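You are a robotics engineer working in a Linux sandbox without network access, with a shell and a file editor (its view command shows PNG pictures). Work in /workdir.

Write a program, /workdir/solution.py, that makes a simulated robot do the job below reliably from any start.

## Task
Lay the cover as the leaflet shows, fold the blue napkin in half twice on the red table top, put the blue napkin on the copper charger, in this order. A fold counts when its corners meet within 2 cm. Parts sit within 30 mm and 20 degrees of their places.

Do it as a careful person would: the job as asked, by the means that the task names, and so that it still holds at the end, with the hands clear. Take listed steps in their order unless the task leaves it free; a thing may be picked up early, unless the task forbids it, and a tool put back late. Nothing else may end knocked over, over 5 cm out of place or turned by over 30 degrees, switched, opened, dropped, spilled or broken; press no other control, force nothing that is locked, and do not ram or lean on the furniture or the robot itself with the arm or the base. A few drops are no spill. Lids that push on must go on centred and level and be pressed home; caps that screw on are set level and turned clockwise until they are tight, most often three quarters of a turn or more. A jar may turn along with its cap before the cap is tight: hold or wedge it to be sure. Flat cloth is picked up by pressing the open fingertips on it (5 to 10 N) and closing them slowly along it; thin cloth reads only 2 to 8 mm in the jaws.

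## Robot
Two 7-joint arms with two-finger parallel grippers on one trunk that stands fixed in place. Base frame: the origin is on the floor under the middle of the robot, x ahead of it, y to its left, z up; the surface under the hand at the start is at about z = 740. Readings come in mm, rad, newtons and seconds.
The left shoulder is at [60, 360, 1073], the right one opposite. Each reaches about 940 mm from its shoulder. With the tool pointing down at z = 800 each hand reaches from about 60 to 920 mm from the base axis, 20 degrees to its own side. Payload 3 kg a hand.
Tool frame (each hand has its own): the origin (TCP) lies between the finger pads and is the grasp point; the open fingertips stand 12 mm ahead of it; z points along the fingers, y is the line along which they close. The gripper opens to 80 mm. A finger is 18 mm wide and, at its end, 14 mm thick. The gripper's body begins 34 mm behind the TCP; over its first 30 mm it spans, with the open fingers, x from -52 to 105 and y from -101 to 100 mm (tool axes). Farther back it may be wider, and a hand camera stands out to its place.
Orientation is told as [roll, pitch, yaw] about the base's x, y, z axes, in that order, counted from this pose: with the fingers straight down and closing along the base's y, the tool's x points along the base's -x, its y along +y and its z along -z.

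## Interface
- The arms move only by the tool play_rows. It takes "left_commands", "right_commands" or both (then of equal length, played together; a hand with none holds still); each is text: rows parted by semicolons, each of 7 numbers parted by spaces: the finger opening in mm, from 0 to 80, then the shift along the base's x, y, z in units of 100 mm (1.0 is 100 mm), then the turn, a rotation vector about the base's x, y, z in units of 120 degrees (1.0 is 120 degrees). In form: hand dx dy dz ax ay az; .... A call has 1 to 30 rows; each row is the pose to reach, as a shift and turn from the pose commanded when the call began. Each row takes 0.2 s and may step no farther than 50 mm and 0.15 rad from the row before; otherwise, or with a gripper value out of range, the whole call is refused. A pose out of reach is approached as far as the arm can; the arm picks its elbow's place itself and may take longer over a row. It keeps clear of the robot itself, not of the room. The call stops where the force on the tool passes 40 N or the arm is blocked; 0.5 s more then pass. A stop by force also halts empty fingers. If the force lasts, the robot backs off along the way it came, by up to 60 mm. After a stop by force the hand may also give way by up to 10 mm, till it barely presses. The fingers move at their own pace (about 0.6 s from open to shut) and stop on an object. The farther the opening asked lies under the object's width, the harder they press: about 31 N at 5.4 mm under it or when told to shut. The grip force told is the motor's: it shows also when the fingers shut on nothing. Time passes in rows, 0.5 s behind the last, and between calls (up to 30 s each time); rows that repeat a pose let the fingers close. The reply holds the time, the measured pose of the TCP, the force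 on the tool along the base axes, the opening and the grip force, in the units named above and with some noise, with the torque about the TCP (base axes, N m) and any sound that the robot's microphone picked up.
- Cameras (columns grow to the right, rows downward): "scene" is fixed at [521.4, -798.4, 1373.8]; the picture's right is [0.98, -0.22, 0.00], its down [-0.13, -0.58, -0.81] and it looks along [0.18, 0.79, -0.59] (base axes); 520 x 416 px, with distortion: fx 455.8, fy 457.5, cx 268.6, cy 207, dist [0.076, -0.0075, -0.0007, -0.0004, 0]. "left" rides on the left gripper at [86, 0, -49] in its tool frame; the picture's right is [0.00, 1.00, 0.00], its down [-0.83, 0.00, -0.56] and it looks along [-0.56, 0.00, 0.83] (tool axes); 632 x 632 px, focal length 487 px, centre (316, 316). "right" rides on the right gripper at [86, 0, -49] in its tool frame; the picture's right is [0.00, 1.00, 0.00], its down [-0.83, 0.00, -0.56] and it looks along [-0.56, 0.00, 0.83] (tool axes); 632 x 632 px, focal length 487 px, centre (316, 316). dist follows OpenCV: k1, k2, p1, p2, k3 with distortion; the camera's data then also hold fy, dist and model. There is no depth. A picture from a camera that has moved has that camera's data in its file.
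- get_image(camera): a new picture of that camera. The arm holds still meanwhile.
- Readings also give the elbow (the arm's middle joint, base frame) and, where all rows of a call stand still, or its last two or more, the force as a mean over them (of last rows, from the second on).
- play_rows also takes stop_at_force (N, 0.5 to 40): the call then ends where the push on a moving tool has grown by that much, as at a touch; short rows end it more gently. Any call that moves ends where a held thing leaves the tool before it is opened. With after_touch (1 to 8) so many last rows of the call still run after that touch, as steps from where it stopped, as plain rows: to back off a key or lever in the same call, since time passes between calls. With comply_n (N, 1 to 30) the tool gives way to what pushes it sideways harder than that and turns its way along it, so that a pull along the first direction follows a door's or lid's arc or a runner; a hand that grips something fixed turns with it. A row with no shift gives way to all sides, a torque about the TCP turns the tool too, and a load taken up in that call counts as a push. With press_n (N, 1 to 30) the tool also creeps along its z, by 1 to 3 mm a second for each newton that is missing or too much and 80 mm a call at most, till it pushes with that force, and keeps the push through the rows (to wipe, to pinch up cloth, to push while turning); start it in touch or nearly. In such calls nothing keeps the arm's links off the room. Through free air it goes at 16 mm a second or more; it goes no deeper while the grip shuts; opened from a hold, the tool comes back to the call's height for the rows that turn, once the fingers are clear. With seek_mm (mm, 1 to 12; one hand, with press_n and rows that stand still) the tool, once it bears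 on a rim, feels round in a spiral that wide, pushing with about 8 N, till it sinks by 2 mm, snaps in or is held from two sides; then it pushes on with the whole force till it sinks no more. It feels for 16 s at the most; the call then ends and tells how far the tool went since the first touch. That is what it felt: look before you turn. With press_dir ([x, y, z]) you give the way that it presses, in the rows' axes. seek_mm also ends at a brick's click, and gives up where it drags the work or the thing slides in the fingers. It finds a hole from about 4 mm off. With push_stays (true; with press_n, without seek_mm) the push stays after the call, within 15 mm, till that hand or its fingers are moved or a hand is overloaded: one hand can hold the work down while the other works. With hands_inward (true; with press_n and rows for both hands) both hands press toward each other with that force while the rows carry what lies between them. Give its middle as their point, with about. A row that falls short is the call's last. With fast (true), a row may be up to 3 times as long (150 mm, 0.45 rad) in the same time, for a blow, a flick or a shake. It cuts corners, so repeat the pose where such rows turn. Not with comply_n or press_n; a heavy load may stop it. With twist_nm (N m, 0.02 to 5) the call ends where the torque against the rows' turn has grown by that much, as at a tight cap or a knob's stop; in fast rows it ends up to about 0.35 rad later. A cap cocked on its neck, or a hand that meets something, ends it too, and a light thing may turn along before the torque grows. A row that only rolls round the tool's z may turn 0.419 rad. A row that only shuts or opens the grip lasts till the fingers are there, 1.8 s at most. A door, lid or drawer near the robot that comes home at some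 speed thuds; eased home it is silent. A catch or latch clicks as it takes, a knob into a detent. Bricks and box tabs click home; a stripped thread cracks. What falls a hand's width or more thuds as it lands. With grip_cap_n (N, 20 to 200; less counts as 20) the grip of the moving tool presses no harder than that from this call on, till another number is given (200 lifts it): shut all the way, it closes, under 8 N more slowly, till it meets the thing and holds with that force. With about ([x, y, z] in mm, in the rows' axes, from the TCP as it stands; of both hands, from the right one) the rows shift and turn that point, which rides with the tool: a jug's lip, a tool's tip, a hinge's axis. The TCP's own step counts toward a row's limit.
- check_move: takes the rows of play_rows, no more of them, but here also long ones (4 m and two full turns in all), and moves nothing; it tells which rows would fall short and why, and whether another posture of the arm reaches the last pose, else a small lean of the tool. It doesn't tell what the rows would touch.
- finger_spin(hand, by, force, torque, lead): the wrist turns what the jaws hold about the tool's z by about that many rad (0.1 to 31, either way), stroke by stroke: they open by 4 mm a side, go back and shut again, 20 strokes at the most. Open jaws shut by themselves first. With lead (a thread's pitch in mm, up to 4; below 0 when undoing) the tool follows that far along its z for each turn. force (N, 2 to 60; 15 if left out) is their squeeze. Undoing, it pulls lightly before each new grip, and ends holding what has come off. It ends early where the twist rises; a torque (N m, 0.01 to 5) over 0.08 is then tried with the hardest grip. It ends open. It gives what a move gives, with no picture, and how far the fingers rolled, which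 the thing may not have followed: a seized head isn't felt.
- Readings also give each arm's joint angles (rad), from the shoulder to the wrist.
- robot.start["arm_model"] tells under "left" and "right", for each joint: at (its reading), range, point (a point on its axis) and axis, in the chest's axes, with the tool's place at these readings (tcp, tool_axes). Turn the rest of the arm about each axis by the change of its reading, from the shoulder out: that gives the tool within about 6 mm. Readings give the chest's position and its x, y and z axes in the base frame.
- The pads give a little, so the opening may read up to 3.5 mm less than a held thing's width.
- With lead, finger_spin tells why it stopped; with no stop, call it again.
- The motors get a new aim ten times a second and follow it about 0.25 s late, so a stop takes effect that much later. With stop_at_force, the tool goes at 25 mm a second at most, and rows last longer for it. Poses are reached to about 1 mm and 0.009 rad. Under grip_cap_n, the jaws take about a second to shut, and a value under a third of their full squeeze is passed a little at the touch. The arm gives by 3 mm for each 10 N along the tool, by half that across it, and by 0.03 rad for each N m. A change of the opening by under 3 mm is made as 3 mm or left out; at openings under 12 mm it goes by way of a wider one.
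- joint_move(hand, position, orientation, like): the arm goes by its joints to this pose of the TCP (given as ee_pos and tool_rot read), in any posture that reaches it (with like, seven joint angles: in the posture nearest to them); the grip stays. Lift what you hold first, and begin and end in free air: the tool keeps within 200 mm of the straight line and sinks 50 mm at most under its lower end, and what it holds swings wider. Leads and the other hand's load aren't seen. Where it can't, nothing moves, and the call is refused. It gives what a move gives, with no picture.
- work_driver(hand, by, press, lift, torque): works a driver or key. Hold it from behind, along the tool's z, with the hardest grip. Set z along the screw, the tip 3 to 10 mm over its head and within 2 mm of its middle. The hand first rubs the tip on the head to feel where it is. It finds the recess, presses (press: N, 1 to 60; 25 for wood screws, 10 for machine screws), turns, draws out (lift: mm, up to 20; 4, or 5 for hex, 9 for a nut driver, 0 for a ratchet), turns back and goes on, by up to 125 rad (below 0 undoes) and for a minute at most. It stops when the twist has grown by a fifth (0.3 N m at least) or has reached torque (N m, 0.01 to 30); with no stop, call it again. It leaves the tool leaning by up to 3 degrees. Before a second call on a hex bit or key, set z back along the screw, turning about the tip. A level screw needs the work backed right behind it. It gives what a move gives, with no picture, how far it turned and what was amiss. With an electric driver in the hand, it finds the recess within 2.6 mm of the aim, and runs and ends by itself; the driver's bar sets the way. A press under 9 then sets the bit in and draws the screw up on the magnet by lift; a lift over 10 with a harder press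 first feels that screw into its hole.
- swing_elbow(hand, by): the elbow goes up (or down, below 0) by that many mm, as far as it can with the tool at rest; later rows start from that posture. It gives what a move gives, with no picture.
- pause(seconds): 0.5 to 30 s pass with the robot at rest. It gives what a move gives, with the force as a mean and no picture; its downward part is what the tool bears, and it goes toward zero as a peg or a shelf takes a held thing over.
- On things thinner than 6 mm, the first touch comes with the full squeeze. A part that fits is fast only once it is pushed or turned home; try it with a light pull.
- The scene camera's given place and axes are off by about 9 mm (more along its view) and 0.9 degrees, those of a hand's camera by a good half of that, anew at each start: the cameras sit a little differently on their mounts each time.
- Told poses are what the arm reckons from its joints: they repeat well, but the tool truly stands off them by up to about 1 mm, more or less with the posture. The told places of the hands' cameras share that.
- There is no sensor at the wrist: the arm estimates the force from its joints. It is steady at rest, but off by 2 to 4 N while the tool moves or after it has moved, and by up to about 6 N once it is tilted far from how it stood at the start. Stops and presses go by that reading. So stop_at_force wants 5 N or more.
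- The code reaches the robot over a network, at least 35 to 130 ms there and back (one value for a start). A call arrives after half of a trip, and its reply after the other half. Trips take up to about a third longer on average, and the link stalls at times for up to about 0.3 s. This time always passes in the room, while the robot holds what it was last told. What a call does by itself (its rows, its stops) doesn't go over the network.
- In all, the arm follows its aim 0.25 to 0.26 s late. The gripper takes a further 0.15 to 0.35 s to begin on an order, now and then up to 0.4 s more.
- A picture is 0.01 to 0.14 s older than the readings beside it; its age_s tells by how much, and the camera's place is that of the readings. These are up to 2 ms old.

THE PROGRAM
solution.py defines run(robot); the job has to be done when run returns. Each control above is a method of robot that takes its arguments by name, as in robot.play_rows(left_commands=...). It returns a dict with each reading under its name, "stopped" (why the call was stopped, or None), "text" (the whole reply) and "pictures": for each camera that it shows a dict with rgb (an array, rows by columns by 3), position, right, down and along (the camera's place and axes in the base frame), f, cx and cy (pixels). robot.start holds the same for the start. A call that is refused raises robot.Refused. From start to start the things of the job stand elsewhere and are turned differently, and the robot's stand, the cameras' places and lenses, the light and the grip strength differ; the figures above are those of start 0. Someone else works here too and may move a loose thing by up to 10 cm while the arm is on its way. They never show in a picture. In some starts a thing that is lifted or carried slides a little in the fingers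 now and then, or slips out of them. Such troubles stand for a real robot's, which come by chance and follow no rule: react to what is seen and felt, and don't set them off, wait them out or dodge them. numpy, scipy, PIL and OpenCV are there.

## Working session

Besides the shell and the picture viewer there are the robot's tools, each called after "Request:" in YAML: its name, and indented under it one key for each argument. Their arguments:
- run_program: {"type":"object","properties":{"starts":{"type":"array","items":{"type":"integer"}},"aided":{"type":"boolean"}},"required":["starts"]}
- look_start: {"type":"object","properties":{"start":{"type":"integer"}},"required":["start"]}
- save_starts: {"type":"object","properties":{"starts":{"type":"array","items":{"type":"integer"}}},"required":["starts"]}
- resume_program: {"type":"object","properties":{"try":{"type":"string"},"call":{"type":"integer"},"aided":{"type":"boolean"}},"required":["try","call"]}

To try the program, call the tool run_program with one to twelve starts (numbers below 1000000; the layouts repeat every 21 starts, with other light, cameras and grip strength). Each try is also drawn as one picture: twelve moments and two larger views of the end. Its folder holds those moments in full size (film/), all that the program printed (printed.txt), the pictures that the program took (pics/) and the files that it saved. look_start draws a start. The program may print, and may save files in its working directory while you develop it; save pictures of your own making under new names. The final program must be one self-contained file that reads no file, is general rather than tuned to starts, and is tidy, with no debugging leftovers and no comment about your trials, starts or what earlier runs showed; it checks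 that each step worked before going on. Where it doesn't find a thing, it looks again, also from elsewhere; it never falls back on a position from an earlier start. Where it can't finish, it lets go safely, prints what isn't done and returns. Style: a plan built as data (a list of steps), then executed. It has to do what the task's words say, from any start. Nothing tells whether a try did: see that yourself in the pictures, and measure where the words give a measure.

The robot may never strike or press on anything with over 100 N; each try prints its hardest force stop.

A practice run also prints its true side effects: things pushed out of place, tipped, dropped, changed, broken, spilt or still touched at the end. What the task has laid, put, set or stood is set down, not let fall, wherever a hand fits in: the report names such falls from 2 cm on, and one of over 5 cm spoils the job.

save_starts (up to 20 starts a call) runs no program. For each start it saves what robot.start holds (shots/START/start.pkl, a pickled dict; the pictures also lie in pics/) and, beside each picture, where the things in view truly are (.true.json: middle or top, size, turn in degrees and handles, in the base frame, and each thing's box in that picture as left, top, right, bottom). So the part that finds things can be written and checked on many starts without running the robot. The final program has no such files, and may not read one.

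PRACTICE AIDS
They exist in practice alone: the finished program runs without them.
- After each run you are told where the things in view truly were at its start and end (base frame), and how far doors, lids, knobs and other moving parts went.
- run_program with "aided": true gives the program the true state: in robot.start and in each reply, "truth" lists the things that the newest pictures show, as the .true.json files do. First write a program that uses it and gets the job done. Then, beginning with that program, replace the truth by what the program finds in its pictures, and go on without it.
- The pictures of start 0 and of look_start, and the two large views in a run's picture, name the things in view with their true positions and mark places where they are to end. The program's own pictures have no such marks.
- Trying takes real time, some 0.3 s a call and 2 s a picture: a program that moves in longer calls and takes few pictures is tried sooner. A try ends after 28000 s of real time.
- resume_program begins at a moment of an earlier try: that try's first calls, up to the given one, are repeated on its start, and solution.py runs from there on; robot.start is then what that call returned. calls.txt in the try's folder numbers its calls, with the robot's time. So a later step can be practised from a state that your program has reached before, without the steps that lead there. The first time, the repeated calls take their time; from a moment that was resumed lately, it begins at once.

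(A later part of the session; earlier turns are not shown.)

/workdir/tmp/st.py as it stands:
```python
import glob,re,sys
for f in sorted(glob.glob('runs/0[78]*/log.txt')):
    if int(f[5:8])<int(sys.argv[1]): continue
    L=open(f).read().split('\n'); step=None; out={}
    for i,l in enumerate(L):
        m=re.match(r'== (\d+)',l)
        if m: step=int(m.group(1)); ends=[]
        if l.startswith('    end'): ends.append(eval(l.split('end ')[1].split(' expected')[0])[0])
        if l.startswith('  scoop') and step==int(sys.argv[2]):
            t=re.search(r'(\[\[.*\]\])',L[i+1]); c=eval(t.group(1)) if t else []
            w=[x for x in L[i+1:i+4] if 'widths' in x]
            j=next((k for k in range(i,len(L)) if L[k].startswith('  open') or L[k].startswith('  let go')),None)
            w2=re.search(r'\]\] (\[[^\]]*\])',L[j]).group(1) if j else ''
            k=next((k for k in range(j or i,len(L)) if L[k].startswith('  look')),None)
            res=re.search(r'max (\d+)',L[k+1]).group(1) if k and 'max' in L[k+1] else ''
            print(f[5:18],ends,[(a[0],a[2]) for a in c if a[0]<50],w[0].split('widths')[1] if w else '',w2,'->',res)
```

Request:
run_program:
  starts: [6200,6201,6202,6203,6204,6205,6206,6207,6208,6209,6210,6211]
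  aided: true

```text
start 6200: the program ran to its end; ended at 534 s after 304 calls; force stops 0; side effects: none; picture: runs/087_start6200/film.png
truly, at the start (base frame, mm): dessert fork middle [852.0, 237.0, 746.0], turned -87.0 degrees; dessert spoon middle [757.0, 200.0, 747.0], turned -102.0 degrees; blue shot glass middle [735.0, 31.0, 774.0], turned -129.0 degrees; pink favour box middle [850.0, -357.0, 761.0], turned -91.0 degrees; gold tea light middle [828.0, 59.0, 755.0], turned -71.0 degrees; blue napkin middle [588.0, 220.0, 758.0], its own corners [[619.0, 304.0, 742.0], [673.0, 174.0, 741.0], [638.0, 104.0, 741.0], [505.0, 228.0, 741.0]], 29% lying open; red table top top [810.0, 0.0, 740.0], turned -90.0 degrees; cover charger top [650.0, -170.0, 745.0], turned -90.0 degrees; copper charger middle [650.0, -170.0, 747.0], turned -90.0 degrees
truly, at the end (base frame, mm): dessert fork middle [852.0, 237.0, 746.0], turned -87.0 degrees; dessert spoon middle [757.0, 200.0, 747.0], turned -102.0 degrees; blue shot glass middle [685.0, -130.0, 765.0], turned -160.0 degrees; pink favour box middle [850.0, -357.0, 761.0], turned -91.0 degrees; gold tea light middle [828.0, 59.0, 755.0], turned -71.0 degrees; blue napkin middle [588.0, 220.0, 758.0], its own corners [[619.0, 304.0, 742.0], [673.0, 174.0, 741.0], [638.0, 104.0, 741.0], [505.0, 228.0, 741.0]], 29% lying open; red table top top [810.0, 0.0, 740.0], turned -90.0 degrees; cover charger top [650.0, -170.0, 745.0], turned -90.0 degrees
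UNDONE ['1@206 the glass is not to be seen', '1@323 the glass is not to be seen', '1@429 the glass is not to be seen', '1@534 the glass is not to be seen']

start 6201: the program ran to its end; ended at 560 s after 307 calls; force stops 0; side effects: none; picture: runs/087_start6201/film.png
truly, at the start (base frame, mm): dessert fork middle [851.0, 335.0, 746.0], turned -79.0 degrees; dessert spoon middle [769.0, 304.0, 747.0], turned -81.0 degrees; blue shot glass middle [712.0, 153.0, 774.0], turned -67.0 degrees; pink favour box middle [817.0, -428.0, 761.0], turned -48.0 degrees; gold tea light middle [795.0, 77.0, 755.0], turned -83.0 degrees; blue napkin middle [588.0, 220.0, 758.0], its own corners [[619.0, 305.0, 742.0], [673.0, 174.0, 741.0], [638.0, 104.0, 741.0], [505.0, 228.0, 741.0]], 29% lying open; red table top top [810.0, 0.0, 740.0], turned -90.0 degrees; cover charger top [650.0, -170.0, 745.0], turned -90.0 degrees; copper charger middle [650.0, -170.0, 747.0], turned -90.0 degrees
truly, at the end (base frame, mm): dessert fork middle [630.0, 12.0, 746.0], turned 0.0 degrees; dessert spoon middle [628.0, -362.0, 747.0], turned -1.0 degrees; blue shot glass middle [797.0, -312.0, 774.0], turned -78.0 degrees; pink favour box middle [807.0, -43.0, 761.0], turned 0.0 degrees; gold tea light middle [842.0, -172.0, 755.0], turned -113.0 degrees; blue napkin middle [615.0, 179.0, 742.0], its own corners [[770.0, 96.0, 741.0], [767.0, 95.0, 741.0], [461.0, 95.0, 741.0], [464.0, 100.0, 742.0]], 48% lying open; red table top top [810.0, 0.0, 740.0], turned -90.0 degrees; cover charger top [650.0, -170.0, 745.0], turned -90.0 degrees
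UNDONE ['F1 8', "9@531 the layers of the napkin's end did not lie flat in the fingers", '9@548 the napkin measures 313 by 164 mm, not 333 by 166', '9@555 the napkin measures 313 by 164 mm, not 333 by 166']

start 6202: the program ran to its end; ended at 880 s after 452 calls; force stops 0; side effects: none; picture: runs/087_start6202/film.png
truly, at the start (base frame, mm): dessert fork middle [856.0, 373.0, 746.0], turned -95.0 degrees; dessert spoon middle [741.0, 402.0, 747.0], turned -103.0 degrees; blue shot glass middle [840.0, 228.0, 774.0], turned -97.0 degrees; pink favour box middle [871.0, -311.0, 761.0], turned -49.0 degrees; gold tea light middle [731.0, 201.0, 755.0], turned -123.0 degrees; blue napkin middle [588.0, 320.0, 758.0], its own corners [[619.0, 404.0, 742.0], [673.0, 274.0, 741.0], [638.0, 204.0, 741.0], [505.0, 328.0, 741.0]], 29% lying open; red table top top [810.0, 100.0, 740.0], turned -90.0 degrees; cover charger top [650.0, -70.0, 745.0], turned -90.0 degrees; copper charger middle [650.0, -70.0, 747.0], turned -90.0 degrees
truly, at the end (base frame, mm): dessert fork middle [630.0, 113.0, 746.0], turned 0.0 degrees; dessert spoon middle [630.0, -260.0, 747.0], turned 0.0 degrees; blue shot glass middle [797.0, -212.0, 774.0], turned -173.0 degrees; pink favour box middle [805.0, 57.0, 761.0], turned -90.0 degrees; gold tea light middle [858.0, -66.0, 762.0], turned 115.0 degrees; blue napkin middle [648.0, -64.0, 747.0], its own corners [[565.0, -142.0, 747.0], [565.0, -140.0, 747.0], [561.0, -137.0, 751.0], [565.0, -137.0, 750.0]], 26% lying open; cover charger top [647.0, -69.0, 745.0], turned -89.0 degrees
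DONE ['F1 6', 'F2 6', 'F3 8', "11@785 the layers of the napkin's end did not lie flat in the fingers", 'F4 8']

start 6203: the program ran to its end; ended at 67 s after 48 calls; force stops 0; side effects: none; picture: runs/087_start6203/film.png
truly, at the start (base frame, mm): dessert fork middle [826.0, 331.0, 746.0], turned -89.0 degrees; dessert spoon middle [746.0, 268.0, 747.0], turned -106.0 degrees; blue shot glass middle [713.0, 27.0, 774.0], turned -128.0 degrees; pink favour box middle [733.0, -426.0, 761.0], turned -62.0 degrees; gold tea light middle [781.0, 112.0, 755.0], turned -70.0 degrees; blue napkin middle [588.0, 220.0, 758.0], its own corners [[619.0, 304.0, 742.0], [673.0, 174.0, 741.0], [638.0, 104.0, 741.0], [505.0, 228.0, 741.0]], 29% lying open; red table top top [810.0, 0.0, 740.0], turned -90.0 degrees; cover charger top [650.0, -170.0, 745.0], turned -90.0 degrees; copper charger middle [650.0, -170.0, 747.0], turned -90.0 degrees
truly, at the end (base frame, mm): dessert fork middle [826.0, 331.0, 746.0], turned -89.0 degrees; dessert spoon middle [746.0, 268.0, 747.0], turned -106.0 degrees; blue shot glass middle [713.0, 27.0, 774.0], turned -128.0 degrees; pink favour box middle [733.0, -426.0, 761.0], turned -62.0 degrees; gold tea light middle [781.0, 112.0, 755.0], turned -70.0 degrees; blue napkin middle [588.0, 220.0, 758.0], its own corners [[619.0, 304.0, 742.0], [673.0, 174.0, 741.0], [638.0, 104.0, 741.0], [505.0, 228.0, 741.0]], 29% lying open; red table top top [810.0, 0.0, 740.0], turned -90.0 degrees; cover charger top [650.0, -170.0, 745.0], turned -90.0 degrees; copper charger middle [650.0, -170.0, 747.0], turned -90.0 degrees
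UNDONE ['1@60 no way to bring the fork to its place', '1@62 no way to bring the fork to its place', '1@65 no way to bring the fork to its place', '1@67 no way to bring the fork to its place']

start 6204: the program ran to its end; ended at 874 s after 488 calls; force stops 0; side effects: none; picture: runs/087_start6204/film.png
truly, at the start (base frame, mm): dessert fork middle [775.0, 347.0, 746.0], turned -97.0 degrees; dessert spoon middle [709.0, 324.0, 747.0], turned -91.0 degrees; blue shot glass middle [752.0, 76.0, 774.0], turned -93.0 degrees; pink favour box middle [811.0, -431.0, 761.0], turned -98.0 degrees; gold tea light middle [834.0, 27.0, 755.0], turned -100.0 degrees; blue napkin middle [588.0, 220.0, 758.0], its own corners [[619.0, 305.0, 742.0], [673.0, 174.0, 741.0], [638.0, 104.0, 741.0], [505.0, 228.0, 741.0]], 29% lying open; red table top top [810.0, 0.0, 740.0], turned -90.0 degrees; cover charger top [650.0, -170.0, 745.0], turned -90.0 degrees; copper charger middle [650.0, -170.0, 747.0], turned -90.0 degrees; leaflet middle [989.0, -89.0, 873.0], turned -92.0 degrees
truly, at the end (base frame, mm): dessert fork middle [629.0, 15.0, 746.0], turned 0.0 degrees; dessert spoon middle [629.0, -362.0, 747.0], turned -1.0 degrees; blue shot glass middle [797.0, -310.0, 774.0], turned -109.0 degrees; pink favour box middle [808.0, -41.0, 761.0], turned 179.0 degrees; gold tea light middle [841.0, -170.0, 755.0], turned 170.0 degrees; blue napkin middle [644.0, -161.0, 752.0], its own corners [[551.0, -231.0, 747.0], [667.0, -119.0, 749.0], [549.0, -228.0, 755.0], [552.0, -229.0, 749.0]], 25% lying open; red table top top [810.0, 0.0, 740.0], turned -90.0 degrees; cover charger top [645.0, -170.0, 745.0], turned -90.0 degrees
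DONE ['F1 5', 'F2 6', 'F3 5', 'F4 161']

start 6205: the program ran to its end; ended at 375 s after 192 calls; force stops 0; side effects: none; picture: runs/087_start6205/film.png
truly, at the start (base frame, mm): dessert fork middle [872.0, 289.0, 746.0], turned -83.0 degrees; dessert spoon middle [760.0, 275.0, 747.0], turned -99.0 degrees; blue shot glass middle [713.0, 51.0, 774.0], turned -63.0 degrees; pink favour box middle [866.0, -407.0, 761.0], turned -70.0 degrees; gold tea light middle [797.0, 51.0, 755.0], turned -92.0 degrees; blue napkin middle [588.0, 220.0, 758.0], its own corners [[619.0, 304.0, 742.0], [673.0, 174.0, 741.0], [638.0, 104.0, 741.0], [505.0, 228.0, 741.0]], 29% lying open; red table top top [810.0, 0.0, 740.0], turned -90.0 degrees; cover charger top [650.0, -170.0, 745.0], turned -90.0 degrees; copper charger middle [650.0, -170.0, 747.0], turned -90.0 degrees; leaflet middle [1000.0, -81.0, 873.0], turned -99.0 degrees
truly, at the end (base frame, mm): dessert fork middle [631.0, 9.0, 746.0], turned -1.0 degrees; dessert spoon middle [636.0, -361.0, 747.0], turned 0.0 degrees; blue shot glass middle [798.0, -311.0, 774.0], turned -78.0 degrees; pink favour box middle [808.0, -42.0, 761.0], turned 0.0 degrees; gold tea light middle [842.0, -171.0, 755.0], turned 148.0 degrees; blue napkin middle [621.0, 279.0, 756.0], its own corners [[622.0, 352.0, 742.0], [761.0, 303.0, 741.0], [692.0, 196.0, 741.0], [508.0, 224.0, 741.0]], 34% lying open; red table top top [810.0, 0.0, 740.0], turned -90.0 degrees; cover charger top [650.0, -170.0, 745.0], turned -90.0 degrees
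UNDONE ['6@363 the right hand did not get there (fell short)']

start 6206: the program ran to its end; ended at 683 s after 369 calls; force stops 0; side effects: none; picture: runs/087_start6206/film.png
truly, at the start (base frame, mm): dessert fork middle [901.0, 306.0, 746.0], turned -121.0 degrees; dessert spoon middle [773.0, 303.0, 747.0], turned -95.0 degrees; blue shot glass middle [764.0, 153.0, 774.0], turned -60.0 degrees; pink favour box middle [729.0, -398.0, 761.0], turned -93.0 degrees; gold tea light middle [748.0, 47.0, 755.0], turned -88.0 degrees; blue napkin middle [588.0, 220.0, 758.0], its own corners [[619.0, 305.0, 742.0], [673.0, 174.0, 741.0], [638.0, 104.0, 741.0], [505.0, 228.0, 741.0]], 29% lying open; red table top top [810.0, 0.0, 740.0], turned -90.0 degrees; cover charger top [650.0, -170.0, 745.0], turned -90.0 degrees; copper charger middle [650.0, -170.0, 747.0], turned -90.0 degrees
truly, at the end (base frame, mm): dessert fork middle [630.0, 9.0, 746.0], turned -1.0 degrees; dessert spoon middle [628.0, -359.0, 747.0], turned -1.0 degrees; blue shot glass middle [799.0, -310.0, 774.0], turned -76.0 degrees; pink favour box middle [807.0, -41.0, 761.0], turned -90.0 degrees; gold tea light middle [841.0, -171.0, 755.0], turned -64.0 degrees; blue napkin middle [648.0, -163.0, 748.0], its own corners [[563.0, -240.0, 748.0], [562.0, -238.0, 747.0], [560.0, -236.0, 751.0], [564.0, -237.0, 751.0]], 26% lying open; red table top top [810.0, 0.0, 740.0], turned -90.0 degrees; cover charger top [647.0, -168.0, 745.0], turned -89.0 degrees
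DONE ['F1 7', 'F2 8', 'F3 6', 'F4 6']

start 6207: the program ran to its end; ended at 748 s after 399 calls; force stops 1, the hardest at 40 N; side effects: none; picture: runs/087_start6207/film.png
truly, at the start (base frame, mm): dessert fork middle [841.0, 216.0, 746.0], turned -107.0 degrees; dessert spoon middle [721.0, 243.0, 747.0], turned -83.0 degrees; blue shot glass middle [703.0, 57.0, 774.0], turned -76.0 degrees; pink favour box middle [738.0, -407.0, 761.0], turned -91.0 degrees; gold tea light middle [803.0, 57.0, 755.0], turned -71.0 degrees; blue napkin middle [588.0, 220.0, 758.0], its own corners [[619.0, 304.0, 742.0], [673.0, 174.0, 741.0], [638.0, 104.0, 741.0], [505.0, 228.0, 741.0]], 29% lying open; red table top top [810.0, 0.0, 740.0], turned -90.0 degrees; cover charger top [650.0, -170.0, 745.0], turned -90.0 degrees; copper charger middle [650.0, -170.0, 747.0], turned -90.0 degrees
truly, at the end (base frame, mm): dessert fork middle [630.0, 13.0, 746.0], turned 0.0 degrees; dessert spoon middle [628.0, -362.0, 747.0], turned 0.0 degrees; blue shot glass middle [800.0, -309.0, 774.0], turned -107.0 degrees; pink favour box middle [806.0, -42.0, 761.0], turned -90.0 degrees; gold tea light middle [843.0, -169.0, 755.0], turned -160.0 degrees; blue napkin middle [650.0, -170.0, 747.0], its own corners [[560.0, -240.0, 748.0], [561.0, -239.0, 747.0], [557.0, -234.0, 750.0], [562.0, -238.0, 751.0]], 26% lying open; cover charger top [645.0, -170.0, 745.0], turned -90.0 degrees
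DONE ['F1 5', 'F2 5', 'F3 5', '11@672 the hands did not get there (stopped in row 4 (left hand): the force o', 'F4 7']

start 6208: the program ran to its end; ended at 668 s after 362 calls; force stops 0; side effects: none; picture: runs/087_start6208/film.png
truly, at the start (base frame, mm): dessert fork middle [850.0, 287.0, 746.0], turned -96.0 degrees; dessert spoon middle [761.0, 247.0, 747.0], turned -101.0 degrees; blue shot glass middle [680.0, 106.0, 774.0], turned -60.0 degrees; pink favour box middle [670.0, -462.0, 761.0], turned -80.0 degrees; gold tea light middle [842.0, -21.0, 755.0], turned -86.0 degrees; blue napkin middle [588.0, 220.0, 758.0], its own corners [[619.0, 305.0, 742.0], [673.0, 174.0, 741.0], [638.0, 104.0, 741.0], [505.0, 228.0, 741.0]], 29% lying open; red table top top [810.0, 0.0, 740.0], turned -90.0 degrees; cover charger top [650.0, -170.0, 745.0], turned -90.0 degrees; copper charger middle [650.0, -170.0, 747.0], turned -90.0 degrees
truly, at the end (base frame, mm): dessert fork middle [629.0, 13.0, 746.0], turned -1.0 degrees; dessert spoon middle [627.0, -359.0, 747.0], turned 0.0 degrees; blue shot glass middle [798.0, -311.0, 774.0], turned -15.0 degrees; pink favour box middle [808.0, -41.0, 761.0], turned -90.0 degrees; gold tea light middle [842.0, -171.0, 755.0], turned -100.0 degrees; blue napkin middle [642.0, -160.0, 747.0], its own corners [[558.0, -239.0, 748.0], [559.0, -237.0, 746.0], [557.0, -233.0, 751.0], [559.0, -236.0, 751.0]], 26% lying open; red table top top [810.0, 0.0, 740.0], turned -90.0 degrees; cover charger top [640.0, -165.0, 745.0], turned -87.0 degrees
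DONE ['F1 6', 'F2 7', 'F3 6', 'F4 7']

start 6209: the program ran to its end; ended at 676 s after 366 calls; force stops 0; side effects: none; picture: runs/087_start6209/film.png
truly, at the start (base frame, mm): dessert fork middle [823.0, 237.0, 746.0], turned -71.0 degrees; dessert spoon middle [727.0, 195.0, 747.0], turned -85.0 degrees; blue shot glass middle [734.0, 9.0, 774.0], turned -78.0 degrees; pink favour box middle [896.0, -381.0, 761.0], turned -64.0 degrees; gold tea light middle [732.0, -69.0, 755.0], turned -70.0 degrees; blue napkin middle [588.0, 120.0, 758.0], its own corners [[619.0, 204.0, 742.0], [673.0, 74.0, 741.0], [638.0, 4.0, 741.0], [505.0, 128.0, 741.0]], 29% lying open; red table top top [810.0, -100.0, 740.0], turned -90.0 degrees; cover charger top [650.0, -270.0, 745.0], turned -90.0 degrees; copper charger middle [650.0, -270.0, 747.0], turned -90.0 degrees
truly, at the end (base frame, mm): dessert fork middle [630.0, -86.0, 746.0], turned 0.0 degrees; dessert spoon middle [629.0, -461.0, 747.0], turned 0.0 degrees; blue shot glass middle [797.0, -410.0, 774.0], turned -108.0 degrees; pink favour box middle [803.0, -142.0, 761.0], turned -85.0 degrees; gold tea light middle [843.0, -271.0, 755.0], turned -129.0 degrees; blue napkin middle [648.0, -262.0, 748.0], its own corners [[564.0, -339.0, 747.0], [564.0, -337.0, 746.0], [562.0, -336.0, 751.0], [564.0, -337.0, 750.0]], 26% lying open; red table top top [810.0, -100.0, 740.0], turned -90.0 degrees; cover charger top [646.0, -268.0, 745.0], turned -89.0 degrees; copper charger middle [646.0, -268.0, 747.0], turned -89.0 degrees
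DONE ['F1 8', 'F2 6', 'F3 5', 'F4 5']

start 6210: the program ran to its end; ended at 750 s after 392 calls; force stops 1, the hardest at 40 N; side effects: none; picture: runs/087_start6210/film.png
truly, at the start (base frame, mm): dessert fork middle [820.0, 270.0, 746.0], turned -93.0 degrees; dessert spoon middle [899.0, 374.0, 747.0], turned -91.0 degrees; blue shot glass middle [742.0, 152.0, 774.0], turned -56.0 degrees; pink favour box middle [687.0, -308.0, 761.0], turned -95.0 degrees; gold tea light middle [821.0, 135.0, 755.0], turned -104.0 degrees; blue napkin middle [588.0, 320.0, 758.0], its own corners [[619.0, 404.0, 742.0], [673.0, 274.0, 741.0], [638.0, 204.0, 741.0], [505.0, 328.0, 741.0]], 29% lying open; red table top top [810.0, 100.0, 740.0], turned -90.0 degrees; cover charger top [650.0, -70.0, 745.0], turned -90.0 degrees; copper charger middle [650.0, -70.0, 747.0], turned -90.0 degrees
truly, at the end (base frame, mm): dessert fork middle [631.0, 116.0, 746.0], turned 0.0 degrees; dessert spoon middle [629.0, -255.0, 747.0], turned 0.0 degrees; blue shot glass middle [795.0, -210.0, 774.0], turned -87.0 degrees; gold tea light middle [841.0, -70.0, 755.0], turned -120.0 degrees; blue napkin middle [645.0, -64.0, 747.0], its own corners [[559.0, -141.0, 748.0], [558.0, -139.0, 747.0], [560.0, -139.0, 750.0], [564.0, -140.0, 750.0]], 26% lying open; cover charger top [646.0, -69.0, 745.0], turned -89.0 degrees
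DONE ['F1 5', 'F2 8', 'F3 6', '11@649 the hands did not get there (stopped in row 4 (left hand): the force o', 'F4 7']

start 6211: the program ran to its end; ended at 663 s after 368 calls; force stops 0; side effects: none; picture: runs/087_start6211/film.png
truly, at the start (base frame, mm): dessert fork middle [818.0, 240.0, 746.0], turned -72.0 degrees; dessert spoon middle [730.0, 326.0, 747.0], turned -83.0 degrees; blue shot glass middle [734.0, 144.0, 774.0], turned -102.0 degrees; pink favour box middle [872.0, -389.0, 761.0], turned -56.0 degrees; gold tea light middle [762.0, 44.0, 755.0], turned -114.0 degrees; blue napkin middle [588.0, 220.0, 758.0], its own corners [[619.0, 304.0, 742.0], [673.0, 174.0, 741.0], [638.0, 104.0, 741.0], [505.0, 228.0, 741.0]], 29% lying open; red table top top [810.0, 0.0, 740.0], turned -90.0 degrees; cover charger top [650.0, -170.0, 745.0], turned -90.0 degrees; copper charger middle [650.0, -170.0, 747.0], turned -90.0 degrees
truly, at the end (base frame, mm): dessert fork middle [626.0, 14.0, 746.0], turned 0.0 degrees; dessert spoon middle [628.0, -363.0, 747.0], turned -1.0 degrees; blue shot glass middle [797.0, -311.0, 774.0], turned -116.0 degrees; pink favour box middle [808.0, -42.0, 761.0], turned 0.0 degrees; gold tea light middle [842.0, -170.0, 755.0], turned -84.0 degrees; blue napkin middle [645.0, -165.0, 747.0], its own corners [[559.0, -241.0, 747.0], [557.0, -237.0, 747.0], [556.0, -234.0, 750.0], [560.0, -238.0, 751.0]], 26% lying open; red table top top [810.0, 0.0, 740.0], turned -90.0 degrees; cover charger top [645.0, -170.0, 745.0], turned -90.0 degrees
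DONE ['F1 8', 'F2 7', 'F3 6', 'F4 8']
```

```bash
cd /workdir; for r in 6200 6203 6205; do echo "=== $r"; grep -v '^   can' runs/087_start$r/log.txt | head -40 | cut -c1-260; done; echo; for r in 6204 6207 6210; do echo "=== $r"; grep -v '^   can' runs/087_start$r/log.txt | sed -n '/== 11/,$p' | cut -c1-330; done
```

```text
=== 6200
== 0 look the table over  call 0 T 0
== 1 lay the fork  call 39 T 57
  67 glass right c47 [734, 32, 0]->[650, -540, 0] lift [18, 18, 53, 53, 43, 43, 53, 53, 53, 18, 18, 18]
   STOP 79.8 stopped in row 10 (right hand): the held thing left the tool; the commanded pose is now the measured one [] {'right': ([688, -89, 839, 0, 0, 36], [650, -540, 804, 0, 0, 0], [333, -321, 1249])}
moving the glass: the right hand did not get there (stopped in row 10 (right hand): the held thing left the tool; the commanded pose is now the measured one)
lay the fork: the glass is not to be seen
== 1 lay the fork  call 117 T 206
lay the fork: the glass is not to be seen
== 1 lay the fork  call 180 T 323
lay the fork: the glass is not to be seen
== 1 lay the fork  call 242 T 429
lay the fork: the glass is not to be seen
=== 6203
== 0 look the table over  call 0 T 0
== 1 lay the fork  call 39 T 54
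lay the fork: no way to bring the fork to its place
== 1 lay the fork  call 42 T 60
lay the fork: no way to bring the fork to its place
== 1 lay the fork  call 44 T 62
lay the fork: no way to bring the fork to its place
== 1 lay the fork  call 46 T 65
lay the fork: no way to bring the fork to its place
=== 6205
== 0 look the table over  call 0 T 0
== 1 lay the fork  call 42 T 59
  74 fork left c139 [874, 286, -83]->[630, 13, 0] lift [18, 32, 47, 47, 84, 86, 86]
== 2 lay the spoon  call 60 T 104
  117 spoon left c87 [763, 274, -98]->[570, 60, 0] lift [48, 48, 58, 58, 58, 58]
moving the spoon: it is not in the fingers
  137 spoon left c87 [752, 224, -102]->[570, 60, 0] lift [48, 58, 58, 58, 58, 58, 18, 18]
  170 spoon right c62 [567, 60, -1]->[629, -360, 0] lift [33, 33, 33, 33, 33, 33, 34, 35]
== 3 lay the glass  call 101 T 191
  199 glass right c43 [714, 51, 0]->[798, -312, 0] lift [52, 52, 53, 53, 53, 53, 53, 18]
== 4 lay the favour box  call 116 T 220
  227 favour box right c107 [868, -408, 20]->[809, -43, 0] lift [18, 36, 36, 49, 49, 49, 46, 44, 49, 49, 49, 49]
== 5 lay the tea light  call 132 T 258
  270 tea light left c67 [800, 50, 0]->[710, 60, 0] lift [18, 18, 18]
  298 tea light right c68 [711, 63, 0]->[844, -172, 0] lift [43, 43, 43, 43, 43, 43]
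== 6 spread the napkin  call 162 T 318
  look 328 [[58, 464], [0, 348], [174, 255], [242, 443]] size 186 164 turn -27 miss [14, 27, 20, 10] fill 0.96
    T 328  [[167, 475, 2], [222, 345, 1], [187, 275, 1], [54, 398, 1]] open 0.29 top 56 sides [137, 140, 78, 181] max 200
  corners left [([181, 307], -127, 99, [22, 30], 0.02), ([219, 341], 166, 99, [30, 40], 0.09), ([187, 275], 141, 80, [30, 75], 0.01), ([219, 402], -170, 73, [22, 30], 0.06), ([97, 273], 45, 89, [22, 75], 0.16), ([229, 419], 124, 70, [16, 22], 0.08)]
  corners left [([247, 414], -179, 95, [22, 22], 0.14), ([237, 379], 166, 97, [16, 40], 0.19), ([238, 451], -168, 97, [16, 30], 0.07), ([237, 490], 169, 96, [22, 22], 0.1), ([170, 320], 89, 81, [22, 30], 0.15)]
  pinch left True [212, 421, -135] 1.4 0.0
  corners right [([164, 315], 84, 97, [16, 75], 0.28)]
   STOP 362.9 fell short ['right hand out of reach, approached as far as the arm can: row 7 (row 7: the arm would meet the other arm; short by 8.0 mm and 0.105 rad)'] {'right': ([625, 139, 884, 0, 4, 71], [611, 180, 802, 0, 0, 40], [319, -198, 1189])}
spread the napkin: the right hand did not get there (fell short)
  let go [[252, 490], [174, 309]] [1.4, 39.6]
    T 363 held [[170, 523, 2], [308, 475, 6], [241, 367, 1], [57, 394, 1]] open 0.34 top 58 sides [171, 146, 127, 186] max 264

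=== 6204
== 11 put the napkin on the charger  call 416 T 734
  look 746 [[34, 425], [30, 258], [198, 254], [203, 421]] size 169 167 turn -1 miss [3, 2, 3, 3] fill 0.98
    T 746  [[29, 257, 2], [29, 259, 1], [28, 258, 6], [32, 260, 5]] open 0.26 top 17 sides [5, 2, 5, 4] max 5
    end [-8, 423] expected [-18, 425]
    end [-13, 261] expected [-18, 258]
    end [-7, 426] expected [-18, 423]
    end [-15, 263] expected [-18, 261]
    end [-14, 426] expected [-18, 426]
    end [-21, 264] expected [-18, 263]
    end [-21, 426] expected [-18, 426]
    end [-26, 263] expected [-18, 264]
  scoop [[-21, 402], [-26, 280]]
    T 820 before [[-20, 262, -21], [-20, 264, -22], [-29, 264, -9], [-23, 265, -12]] open 0.26 top 15 sides [9, 2, 15, 6] max 15
   widths [3.7, 3.4] True
  open [[151, 69], [140, -53]] [3.6, 3.4] [[24, -18, -95], [-24, -18, 85]]
    T 847 held [[136, -66, 21], [220, 51, 9], [118, -60, 50], [133, -64, 29]] open 0.23 top 53 sides [8, 144, 156, 26] max 156
  look 868 [[127, 98], [96, -59], [259, -93], [292, 75]] size 166 166 turn -11 miss [3, 6, 5, 8] fill 0.97
    T 868  [[100, -62, 7], [216, 50, 9], [98, -59, 15], [101, -60, 9]] open 0.25 top 26 sides [3, 161, 160, 6] max 161
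== 12 check the cover at the end  call 485 T 868
== 13 take the hands away  call 487 T 870
=== 6207
== 11 put the napkin on the charger  call 338 T 634
  look 648 [[34, 427], [31, 261], [197, 257], [202, 423]] size 167 166 turn -1 miss [3, 2, 3, 2] fill 0.99
    T 648  [[30, 261, 2], [32, 263, 1], [31, 263, 6], [33, 263, 5]] open 0.26 top 14 sides [4, 3, 5, 2] max 5
    end [-24, 415] expected [-18, 427]
    end [-14, 253] expected [-18, 261]
   STOP 672.1 stopped in row 4 (left hand): the force on the tool passed its limit at 40 N (the readings are from after the stop); the commanded pose is now the measured one [] {'left': ([634, 170, 752, 0, 0, 0], [634, 170, 753, 0, 0, 0], [308, 263, 1262])}
put the napkin on the charger: the hands did not get there (stopped in row 4 (left hand): the force on the tool passed its limit at 40 N (the readings are from after the stop); the commanded pose is now the measured one)
== 11 put the napkin on the charger  call 360 T 676
  look 684 [[-23, 416], [-15, 250], [151, 257], [144, 424]] size 166 167 turn 3 miss [3, 3, 3, 2] fill 0.98
    T 684  [[-15, 250, -6], [-14, 252, -6], [-17, 251, 2], [-15, 252, 1]] open 0.26 top 14 sides [7, 2, 8, 2] max 8
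    end [-28, 417] expected [-18, 416]
    end [-19, 255] expected [-18, 250]
  scoop [[-28, 393], [-19, 272]]
    T 696 before [[-18, 251, -11], [-17, 253, -12], [-21, 252, -4], [-19, 253, -4]] open 0.26 top 14 sides [7, 2, 9, 2] max 9
   widths [3.0, 3.0] True
  open [[150, 68], [140, -53]] [3.0, 3.0] [[24, -18, -95], [-24, -18, 85]]
    T 724 held [[129, -69, 37], [130, -67, 35], [128, -65, 44], [130, -67, 38]] open 0.24 top 44 sides [2, 3, 9, 6] max 9
  look 743 [[132, 94], [107, -69], [273, -91], [300, 72]] size 168 165 turn -8 miss [3, 5, 3, 6] fill 0.97
    T 743  [[108, -69, 8], [109, -68, 7], [105, -63, 10], [110, -67, 11]] open 0.26 top 23 sides [4, 1, 7, 6] max 7
== 12 check the cover at the end  call 396 T 743
== 13 take the hands away  call 398 T 745
=== 6210
== 11 put the napkin on the charger  call 330 T 630
  look 644 [[34, 422], [27, 255], [196, 250], [202, 416]] size 169 167 turn -2 miss [3, 3, 3, 3] fill 0.98
    T 644  [[28, 255, 2], [28, 256, 1], [29, 255, 6], [32, 255, 5]] open 0.26 top 14 sides [5, 1, 5, 3] max 5
   STOP 649.0 stopped in row 4 (left hand): the force on the tool passed its limit at 40 N (the readings are from after the stop); the commanded pose is now the measured one [] {'left': ([672, 264, 752, 0, 0, -1], [674, 264, 753, 0, 0, 0], [330, 326, 1254])}
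put the napkin on the charger: the hands did not get there (stopped in row 4 (left hand): the force on the tool passed its limit at 40 N (the readings are from after the stop); the commanded pose is now the measured one)
== 11 put the napkin on the charger  call 342 T 653
  look 662 [[34, 421], [28, 254], [196, 248], [202, 414]] size 168 166 turn -2 miss [3, 3, 3, 3] fill 0.99
    T 662  [[28, 255, 2], [28, 256, 1], [29, 255, 6], [32, 255, 5]] open 0.26 top 14 sides [5, 1, 5, 3] max 5
    end [-15, 411] expected [-18, 421]
    end [-13, 250] expected [-18, 254]
    end [-20, 412] expected [-18, 411]
    end [-17, 251] expected [-18, 250]
  scoop [[-20, 388], [-17, 268]]
    T 697 before [[-17, 245, -7], [-17, 247, -7], [-18, 246, 1], [-14, 246, 1]] open 0.26 top 15 sides [8, 2, 8, 4] max 8
   widths [3.4, 3.1] True
  open [[152, 67], [141, -52]] [3.4, 3.1] [[24, -19, -95], [-24, -19, 85]]
    T 725 held [[131, -72, 38], [131, -71, 37], [131, -70, 41], [132, -71, 36]] open 0.23 top 45 sides [2, 1, 4, 5] max 5
  look 743 [[119, 94], [111, -70], [279, -77], [286, 87]] size 168 164 turn -3 miss [4, 2, 3, 6] fill 0.98
    T 743  [[110, -72, 8], [109, -70, 7], [111, -70, 10], [115, -71, 10]] open 0.26 top 22 sides [5, 2, 3, 4] max 6
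== 12 check the cover at the end  call 388 T 743
== 13 take the hands away  call 390 T 744
```

```bash
cd /workdir && echo 6202; grep -v '^   can' runs/087_start6202/log.txt | sed -n '1,/== 6/p;/== 11/,$p' | cut -c1-230; echo 6201;  grep -v '^   can' runs/087_start6201/log.txt | sed -n '/== 9/,$p' | cut -c1-230; python3 tmp/st.py 87 9;  python3 tmp/st.py 87 11
```

```text
6202
== 0 look the table over  call 0 T 0
== 1 lay the fork  call 41 T 58
  72 fork left c83 [857, 373, -95]->[631, 114, 0] lift [18, 22, 32, 47, 47, 57, 55, 16, 15]
== 2 lay the spoon  call 59 T 96
  111 spoon left c127 [744, 402, -102]->[629, -259, 0] lift [46, 46, 46, 48, 48, 32, 32, 32, 32, 32, 32, 32, 32]
== 3 lay the glass  call 79 T 148
  160 glass left c56 [843, 228, 0]->[590, 160, 0] lift [18, 68, 68, 68, 18]
  187 glass right c40 [588, 163, 0]->[798, -211, 0] lift [53, 53, 53, 50, 43, 51, 53, 53]
== 4 lay the favour box  call 109 T 210
  218 favour box right c129 [873, -311, 41]->[809, 58, 0] lift [18, 47, 47, 41, 41, 18, 18, 18]
  234 favour box right c150 [787, -288, 38]->[809, 58, 0] lift [49, 49, 49, 49, 50, 50, 48, 46, 45, 47, 49, 51, 51, 51]
   STOP 255.8 stopped in row 6 (right hand): the held thing left the tool; the commanded pose is now the measured one [] {'right': ([738, 49, 815, 0, 30, 174], [809, 58, 815, 0, 30, 180], [353, -254, 1170])}
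moving the favour box: the right hand did not get there (stopped in row 6 (right hand): the held thing left the tool; the commanded pose is now the measured one)
  279 favour box left c72 [732, -30, 0]->[809, 58, 0] lift [50, 49, 49, 14, 13]
== 5 lay the tea light  call 148 T 299
  316 tea light left c42 [733, 201, 0]->[530, 160, 0] lift [18, 18, 18, 46, 46]
  344 tea light right c86 [529, 163, 0]->[844, -71, 0] lift [42, 42, 43, 43, 43, 43, 43]
   STOP 358.8 stopped in row 16 (right hand): the held thing left the tool; the commanded pose is now the measured one [] {'right': ([774, -20, 801, 0, -15, 40], [844, -71, 801, 0, -15, 30], [375, -309, 1143])}
moving the tea light: the right hand did not get there (stopped in row 16 (right hand): the held thing left the tool; the commanded pose is now the measured one)
  397 tea light right c86 [691, -40, 0]->[844, -71, 0] lift [44, 43, 43, 14]
== 6 spread the napkin  call 208 T 417
== 11 put the napkin on the charger  call 377 T 730
  look 744 [[21, 416], [29, 246], [197, 257], [190, 423]] size 169 168 turn 3 miss [3, 4, 3, 3] fill 0.98
    T 744  [[32, 245, 1], [30, 249, 1], [27, 250, 5], [32, 250, 4]] open 0.26 top 16 sides [5, 4, 5, 5] max 8
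    end [-14, 420] expected [-18, 416]
    end [-18, 255] expected [-18, 246]
  scoop [[-14, 396], [-18, 272]]
    T 760 before [[-12, 253, -1], [-13, 256, -2], [-17, 256, 4], [-12, 258, 3]] open 0.26 top 15 sides [6, 4, 7, 5] max 8
INJECT
   widths [3.8, 3.5] False
  drag [28, 32]
    T 785 dragged [[13, 253, 1], [12, 256, 1], [8, 257, 5], [12, 257, 5]] open 0.26 top 15 sides [5, 3, 5, 4] max 7
put the napkin on the charger: the layers of the napkin's end did not lie flat in the fingers
== 11 put the napkin on the charger  call 410 T 797
  look 806 [[6, 421], [10, 253], [178, 260], [173, 428]] size 168 168 turn 2 miss [2, 4, 4, 3] fill 0.98
    T 806  [[13, 253, 1], [12, 256, 1], [8, 257, 5], [12, 257, 5]] open 0.26 top 15 sides [5, 3, 5, 4] max 7
    end [-23, 421] expected [-18, 421]
    end [-22, 255] expected [-18, 253]
  scoop [[-23, 397], [-22, 272]]
    T 823 before [[-15, 251, -3], [-15, 254, -3], [-20, 255, 3], [-17, 256, 3]] open 0.26 top 15 sides [8, 3, 7, 3] max 8
   widths [3.8, 3.1] True
  open [[152, 70], [141, -55]] [3.8, 3.1] [[24, -18, -95], [-24, -18, 85]]
    T 852 held [[133, -72, 34], [134, -70, 32], [131, -68, 44], [133, -67, 38]] open 0.23 top 45 sides [6, 3, 12, 6] max 12
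  look 870 [[123, 95], [111, -70], [279, -80], [292, 90]] size 168 168 turn -3 miss [3, 5, 3, 6] fill 0.97
    T 870  [[116, -72, 7], [116, -70, 7], [112, -67, 11], [116, -67, 10]] open 0.26 top 19 sides [5, 2, 6, 4] max 7
== 12 check the cover at the end  call 446 T 870
== 13 take the hands away  call 450 T 874
6201
== 9 fold it in half again  call 264 T 491
  look 493 [[-15, 430], [-11, 267], [328, 274], [325, 434]] size 340 162 turn 1 miss [5, 2, 5, 3] fill 0.99
    T 493  [[327, 275, 1], [320, 271, 1], [-12, 267, 1], [-5, 270, 2]] open 0.5 top 11 sides [332, 8, 332, 7] max 339
    end [-16, 430] expected [-15, 430]
    end [-12, 271] expected [-11, 267]
  drag [0, -6]
    T 505 dragged [[324, 272, 1], [318, 269, 1], [-18, 269, -1], [-11, 272, 1]] open 0.5 top 10 sides [335, 6, 336, 7] max 342
    end [-16, 432] expected [-16, 430]
    end [-17, 273] expected [-18, 271]
  scoop [[-16, 407], [-17, 290]]
    T 506 before [[324, 272, 1], [318, 269, 1], [-18, 269, -1], [-11, 272, 1]] open 0.5 top 10 sides [335, 6, 336, 7] max 342
INJECT
   widths [2.3, 2.3] False
  drag [30, 31]
    T 531 dragged [[319, 266, 1], [316, 265, 1], [10, 265, 1], [13, 270, 2]] open 0.48 top 19 sides [306, 3, 306, 5] max 309
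fold it in half again: the layers of the napkin's end did not lie flat in the fingers
== 9 fold it in half again  call 297 T 545
  look 548 [[7, 432], [11, 265], [320, 267], [324, 430]] size 313 164 turn 0 miss [3, 2, 3, 3] fill 0.99
    T 548  [[319, 266, 1], [316, 265, 1], [10, 265, 1], [13, 270, 2]] open 0.48 top 19 sides [306, 3, 306, 5] max 309
fold it in half again: the napkin measures 313 by 164 mm, not 333 by 166
== 9 fold it in half again  call 302 T 552
  look 555 [[7, 432], [11, 266], [320, 267], [325, 429]] size 313 164 turn 0 miss [3, 3, 3, 3] fill 0.99
    T 555  [[319, 266, 1], [316, 265, 1], [10, 265, 1], [13, 270, 2]] open 0.48 top 19 sides [306, 3, 306, 5] max 309
fold it in half again: the napkin measures 313 by 164 mm, not 333 by 166
087_start6201 [-16, -12, -16, -17] [(-18, -1), (-11, 1)]  [2.3, 2.3] False  -> 309
087_start6202 [-14, -15] [(-13, 0), (-7, 1)]  [2.4, 2.4] True [2.4, 2.1] -> 6
087_start6204 [-14, -11, -18, -18] [(-18, -3), (-14, -1)]  [2.2, 2.2] True [2.2, 2.2] -> 6
087_start6206 [-15, -16] [(-15, 0), (-10, 0)]  [2.0, 2.0] True [2.0, 2.0] -> 7
087_start6207 [-19, -15] [(-18, -1), (-13, 0)]  [2.2, 2.2] True [2.2, 2.2] -> 5
087_start6208 [-17, -16] [(-14, -2), (-11, 0)]  [2.3, 2.3] True [2.1, 2.1] -> 7
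087_start6209 [-13, -11, -18, -18] [(-18, -2), (-12, -1)]  [2.2, 2.1] True [2.2, 2.1] -> 6
087_start6210 [-9, -8, -18, -18] [(-16, -3), (-13, -1)]  [2.2, 2.2] True [2.2, 2.2] -> 7
087_start6211 [-20, -16] [(-12, -1), (-8, 1)]  [2.2, 2.2] True [2.2, 2.2] -> 7
087_start6202 [-14, -18] [(-12, -1), (-13, -2), (-17, 4), (-12, 3)]  [3.8, 3.5] False [3.8, 3.1] -> 7
087_start6202 [-23, -22] [(-15, -3), (-15, -3), (-20, 3), (-17, 3)]  [3.8, 3.1] True [3.8, 3.1] -> 7
087_start6204 [-8, -13, -7, -15, -14, -21, -21, -26] [(-20, -21), (-20, -22), (-29, -9), (-23, -12)]  [3.7, 3.4] True [3.6, 3.4] -> 161
087_start6206 [-24, -19] [(-15, -6), (-15, -6), (-18, 3), (-17, 1)]  [5.4, 3.1] True [3.1, 3.1] -> 5
087_start6207 [-28, -19] [(-18, -11), (-17, -12), (-21, -4), (-19, -4)]  [3.0, 3.0] True [3.0, 3.0] -> 7
087_start6208 [-25, -22] [(-18, -12), (-18, -13), (-21, -4), (-19, -5)]  [4.2, 3.1] True [3.1, 3.1] -> 6
087_start6209 [-23, -15] [(-14, -4), (-14, -5), (-16, 2), (-14, 1)]  [3.4, 3.0] True [3.2, 3.0] -> 5
087_start6210 [-15, -13, -20, -17] [(-17, -7), (-17, -7), (-18, 1), (-14, 1)]  [3.4, 3.1] True [3.4, 3.1] -> 6
087_start6211 [-13, -12, -23, -19] [(-14, -4), (-17, -5), (-18, 2), (-13, 3)]  [4.2, 3.2] True [3.5, 3.2] -> 8
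```

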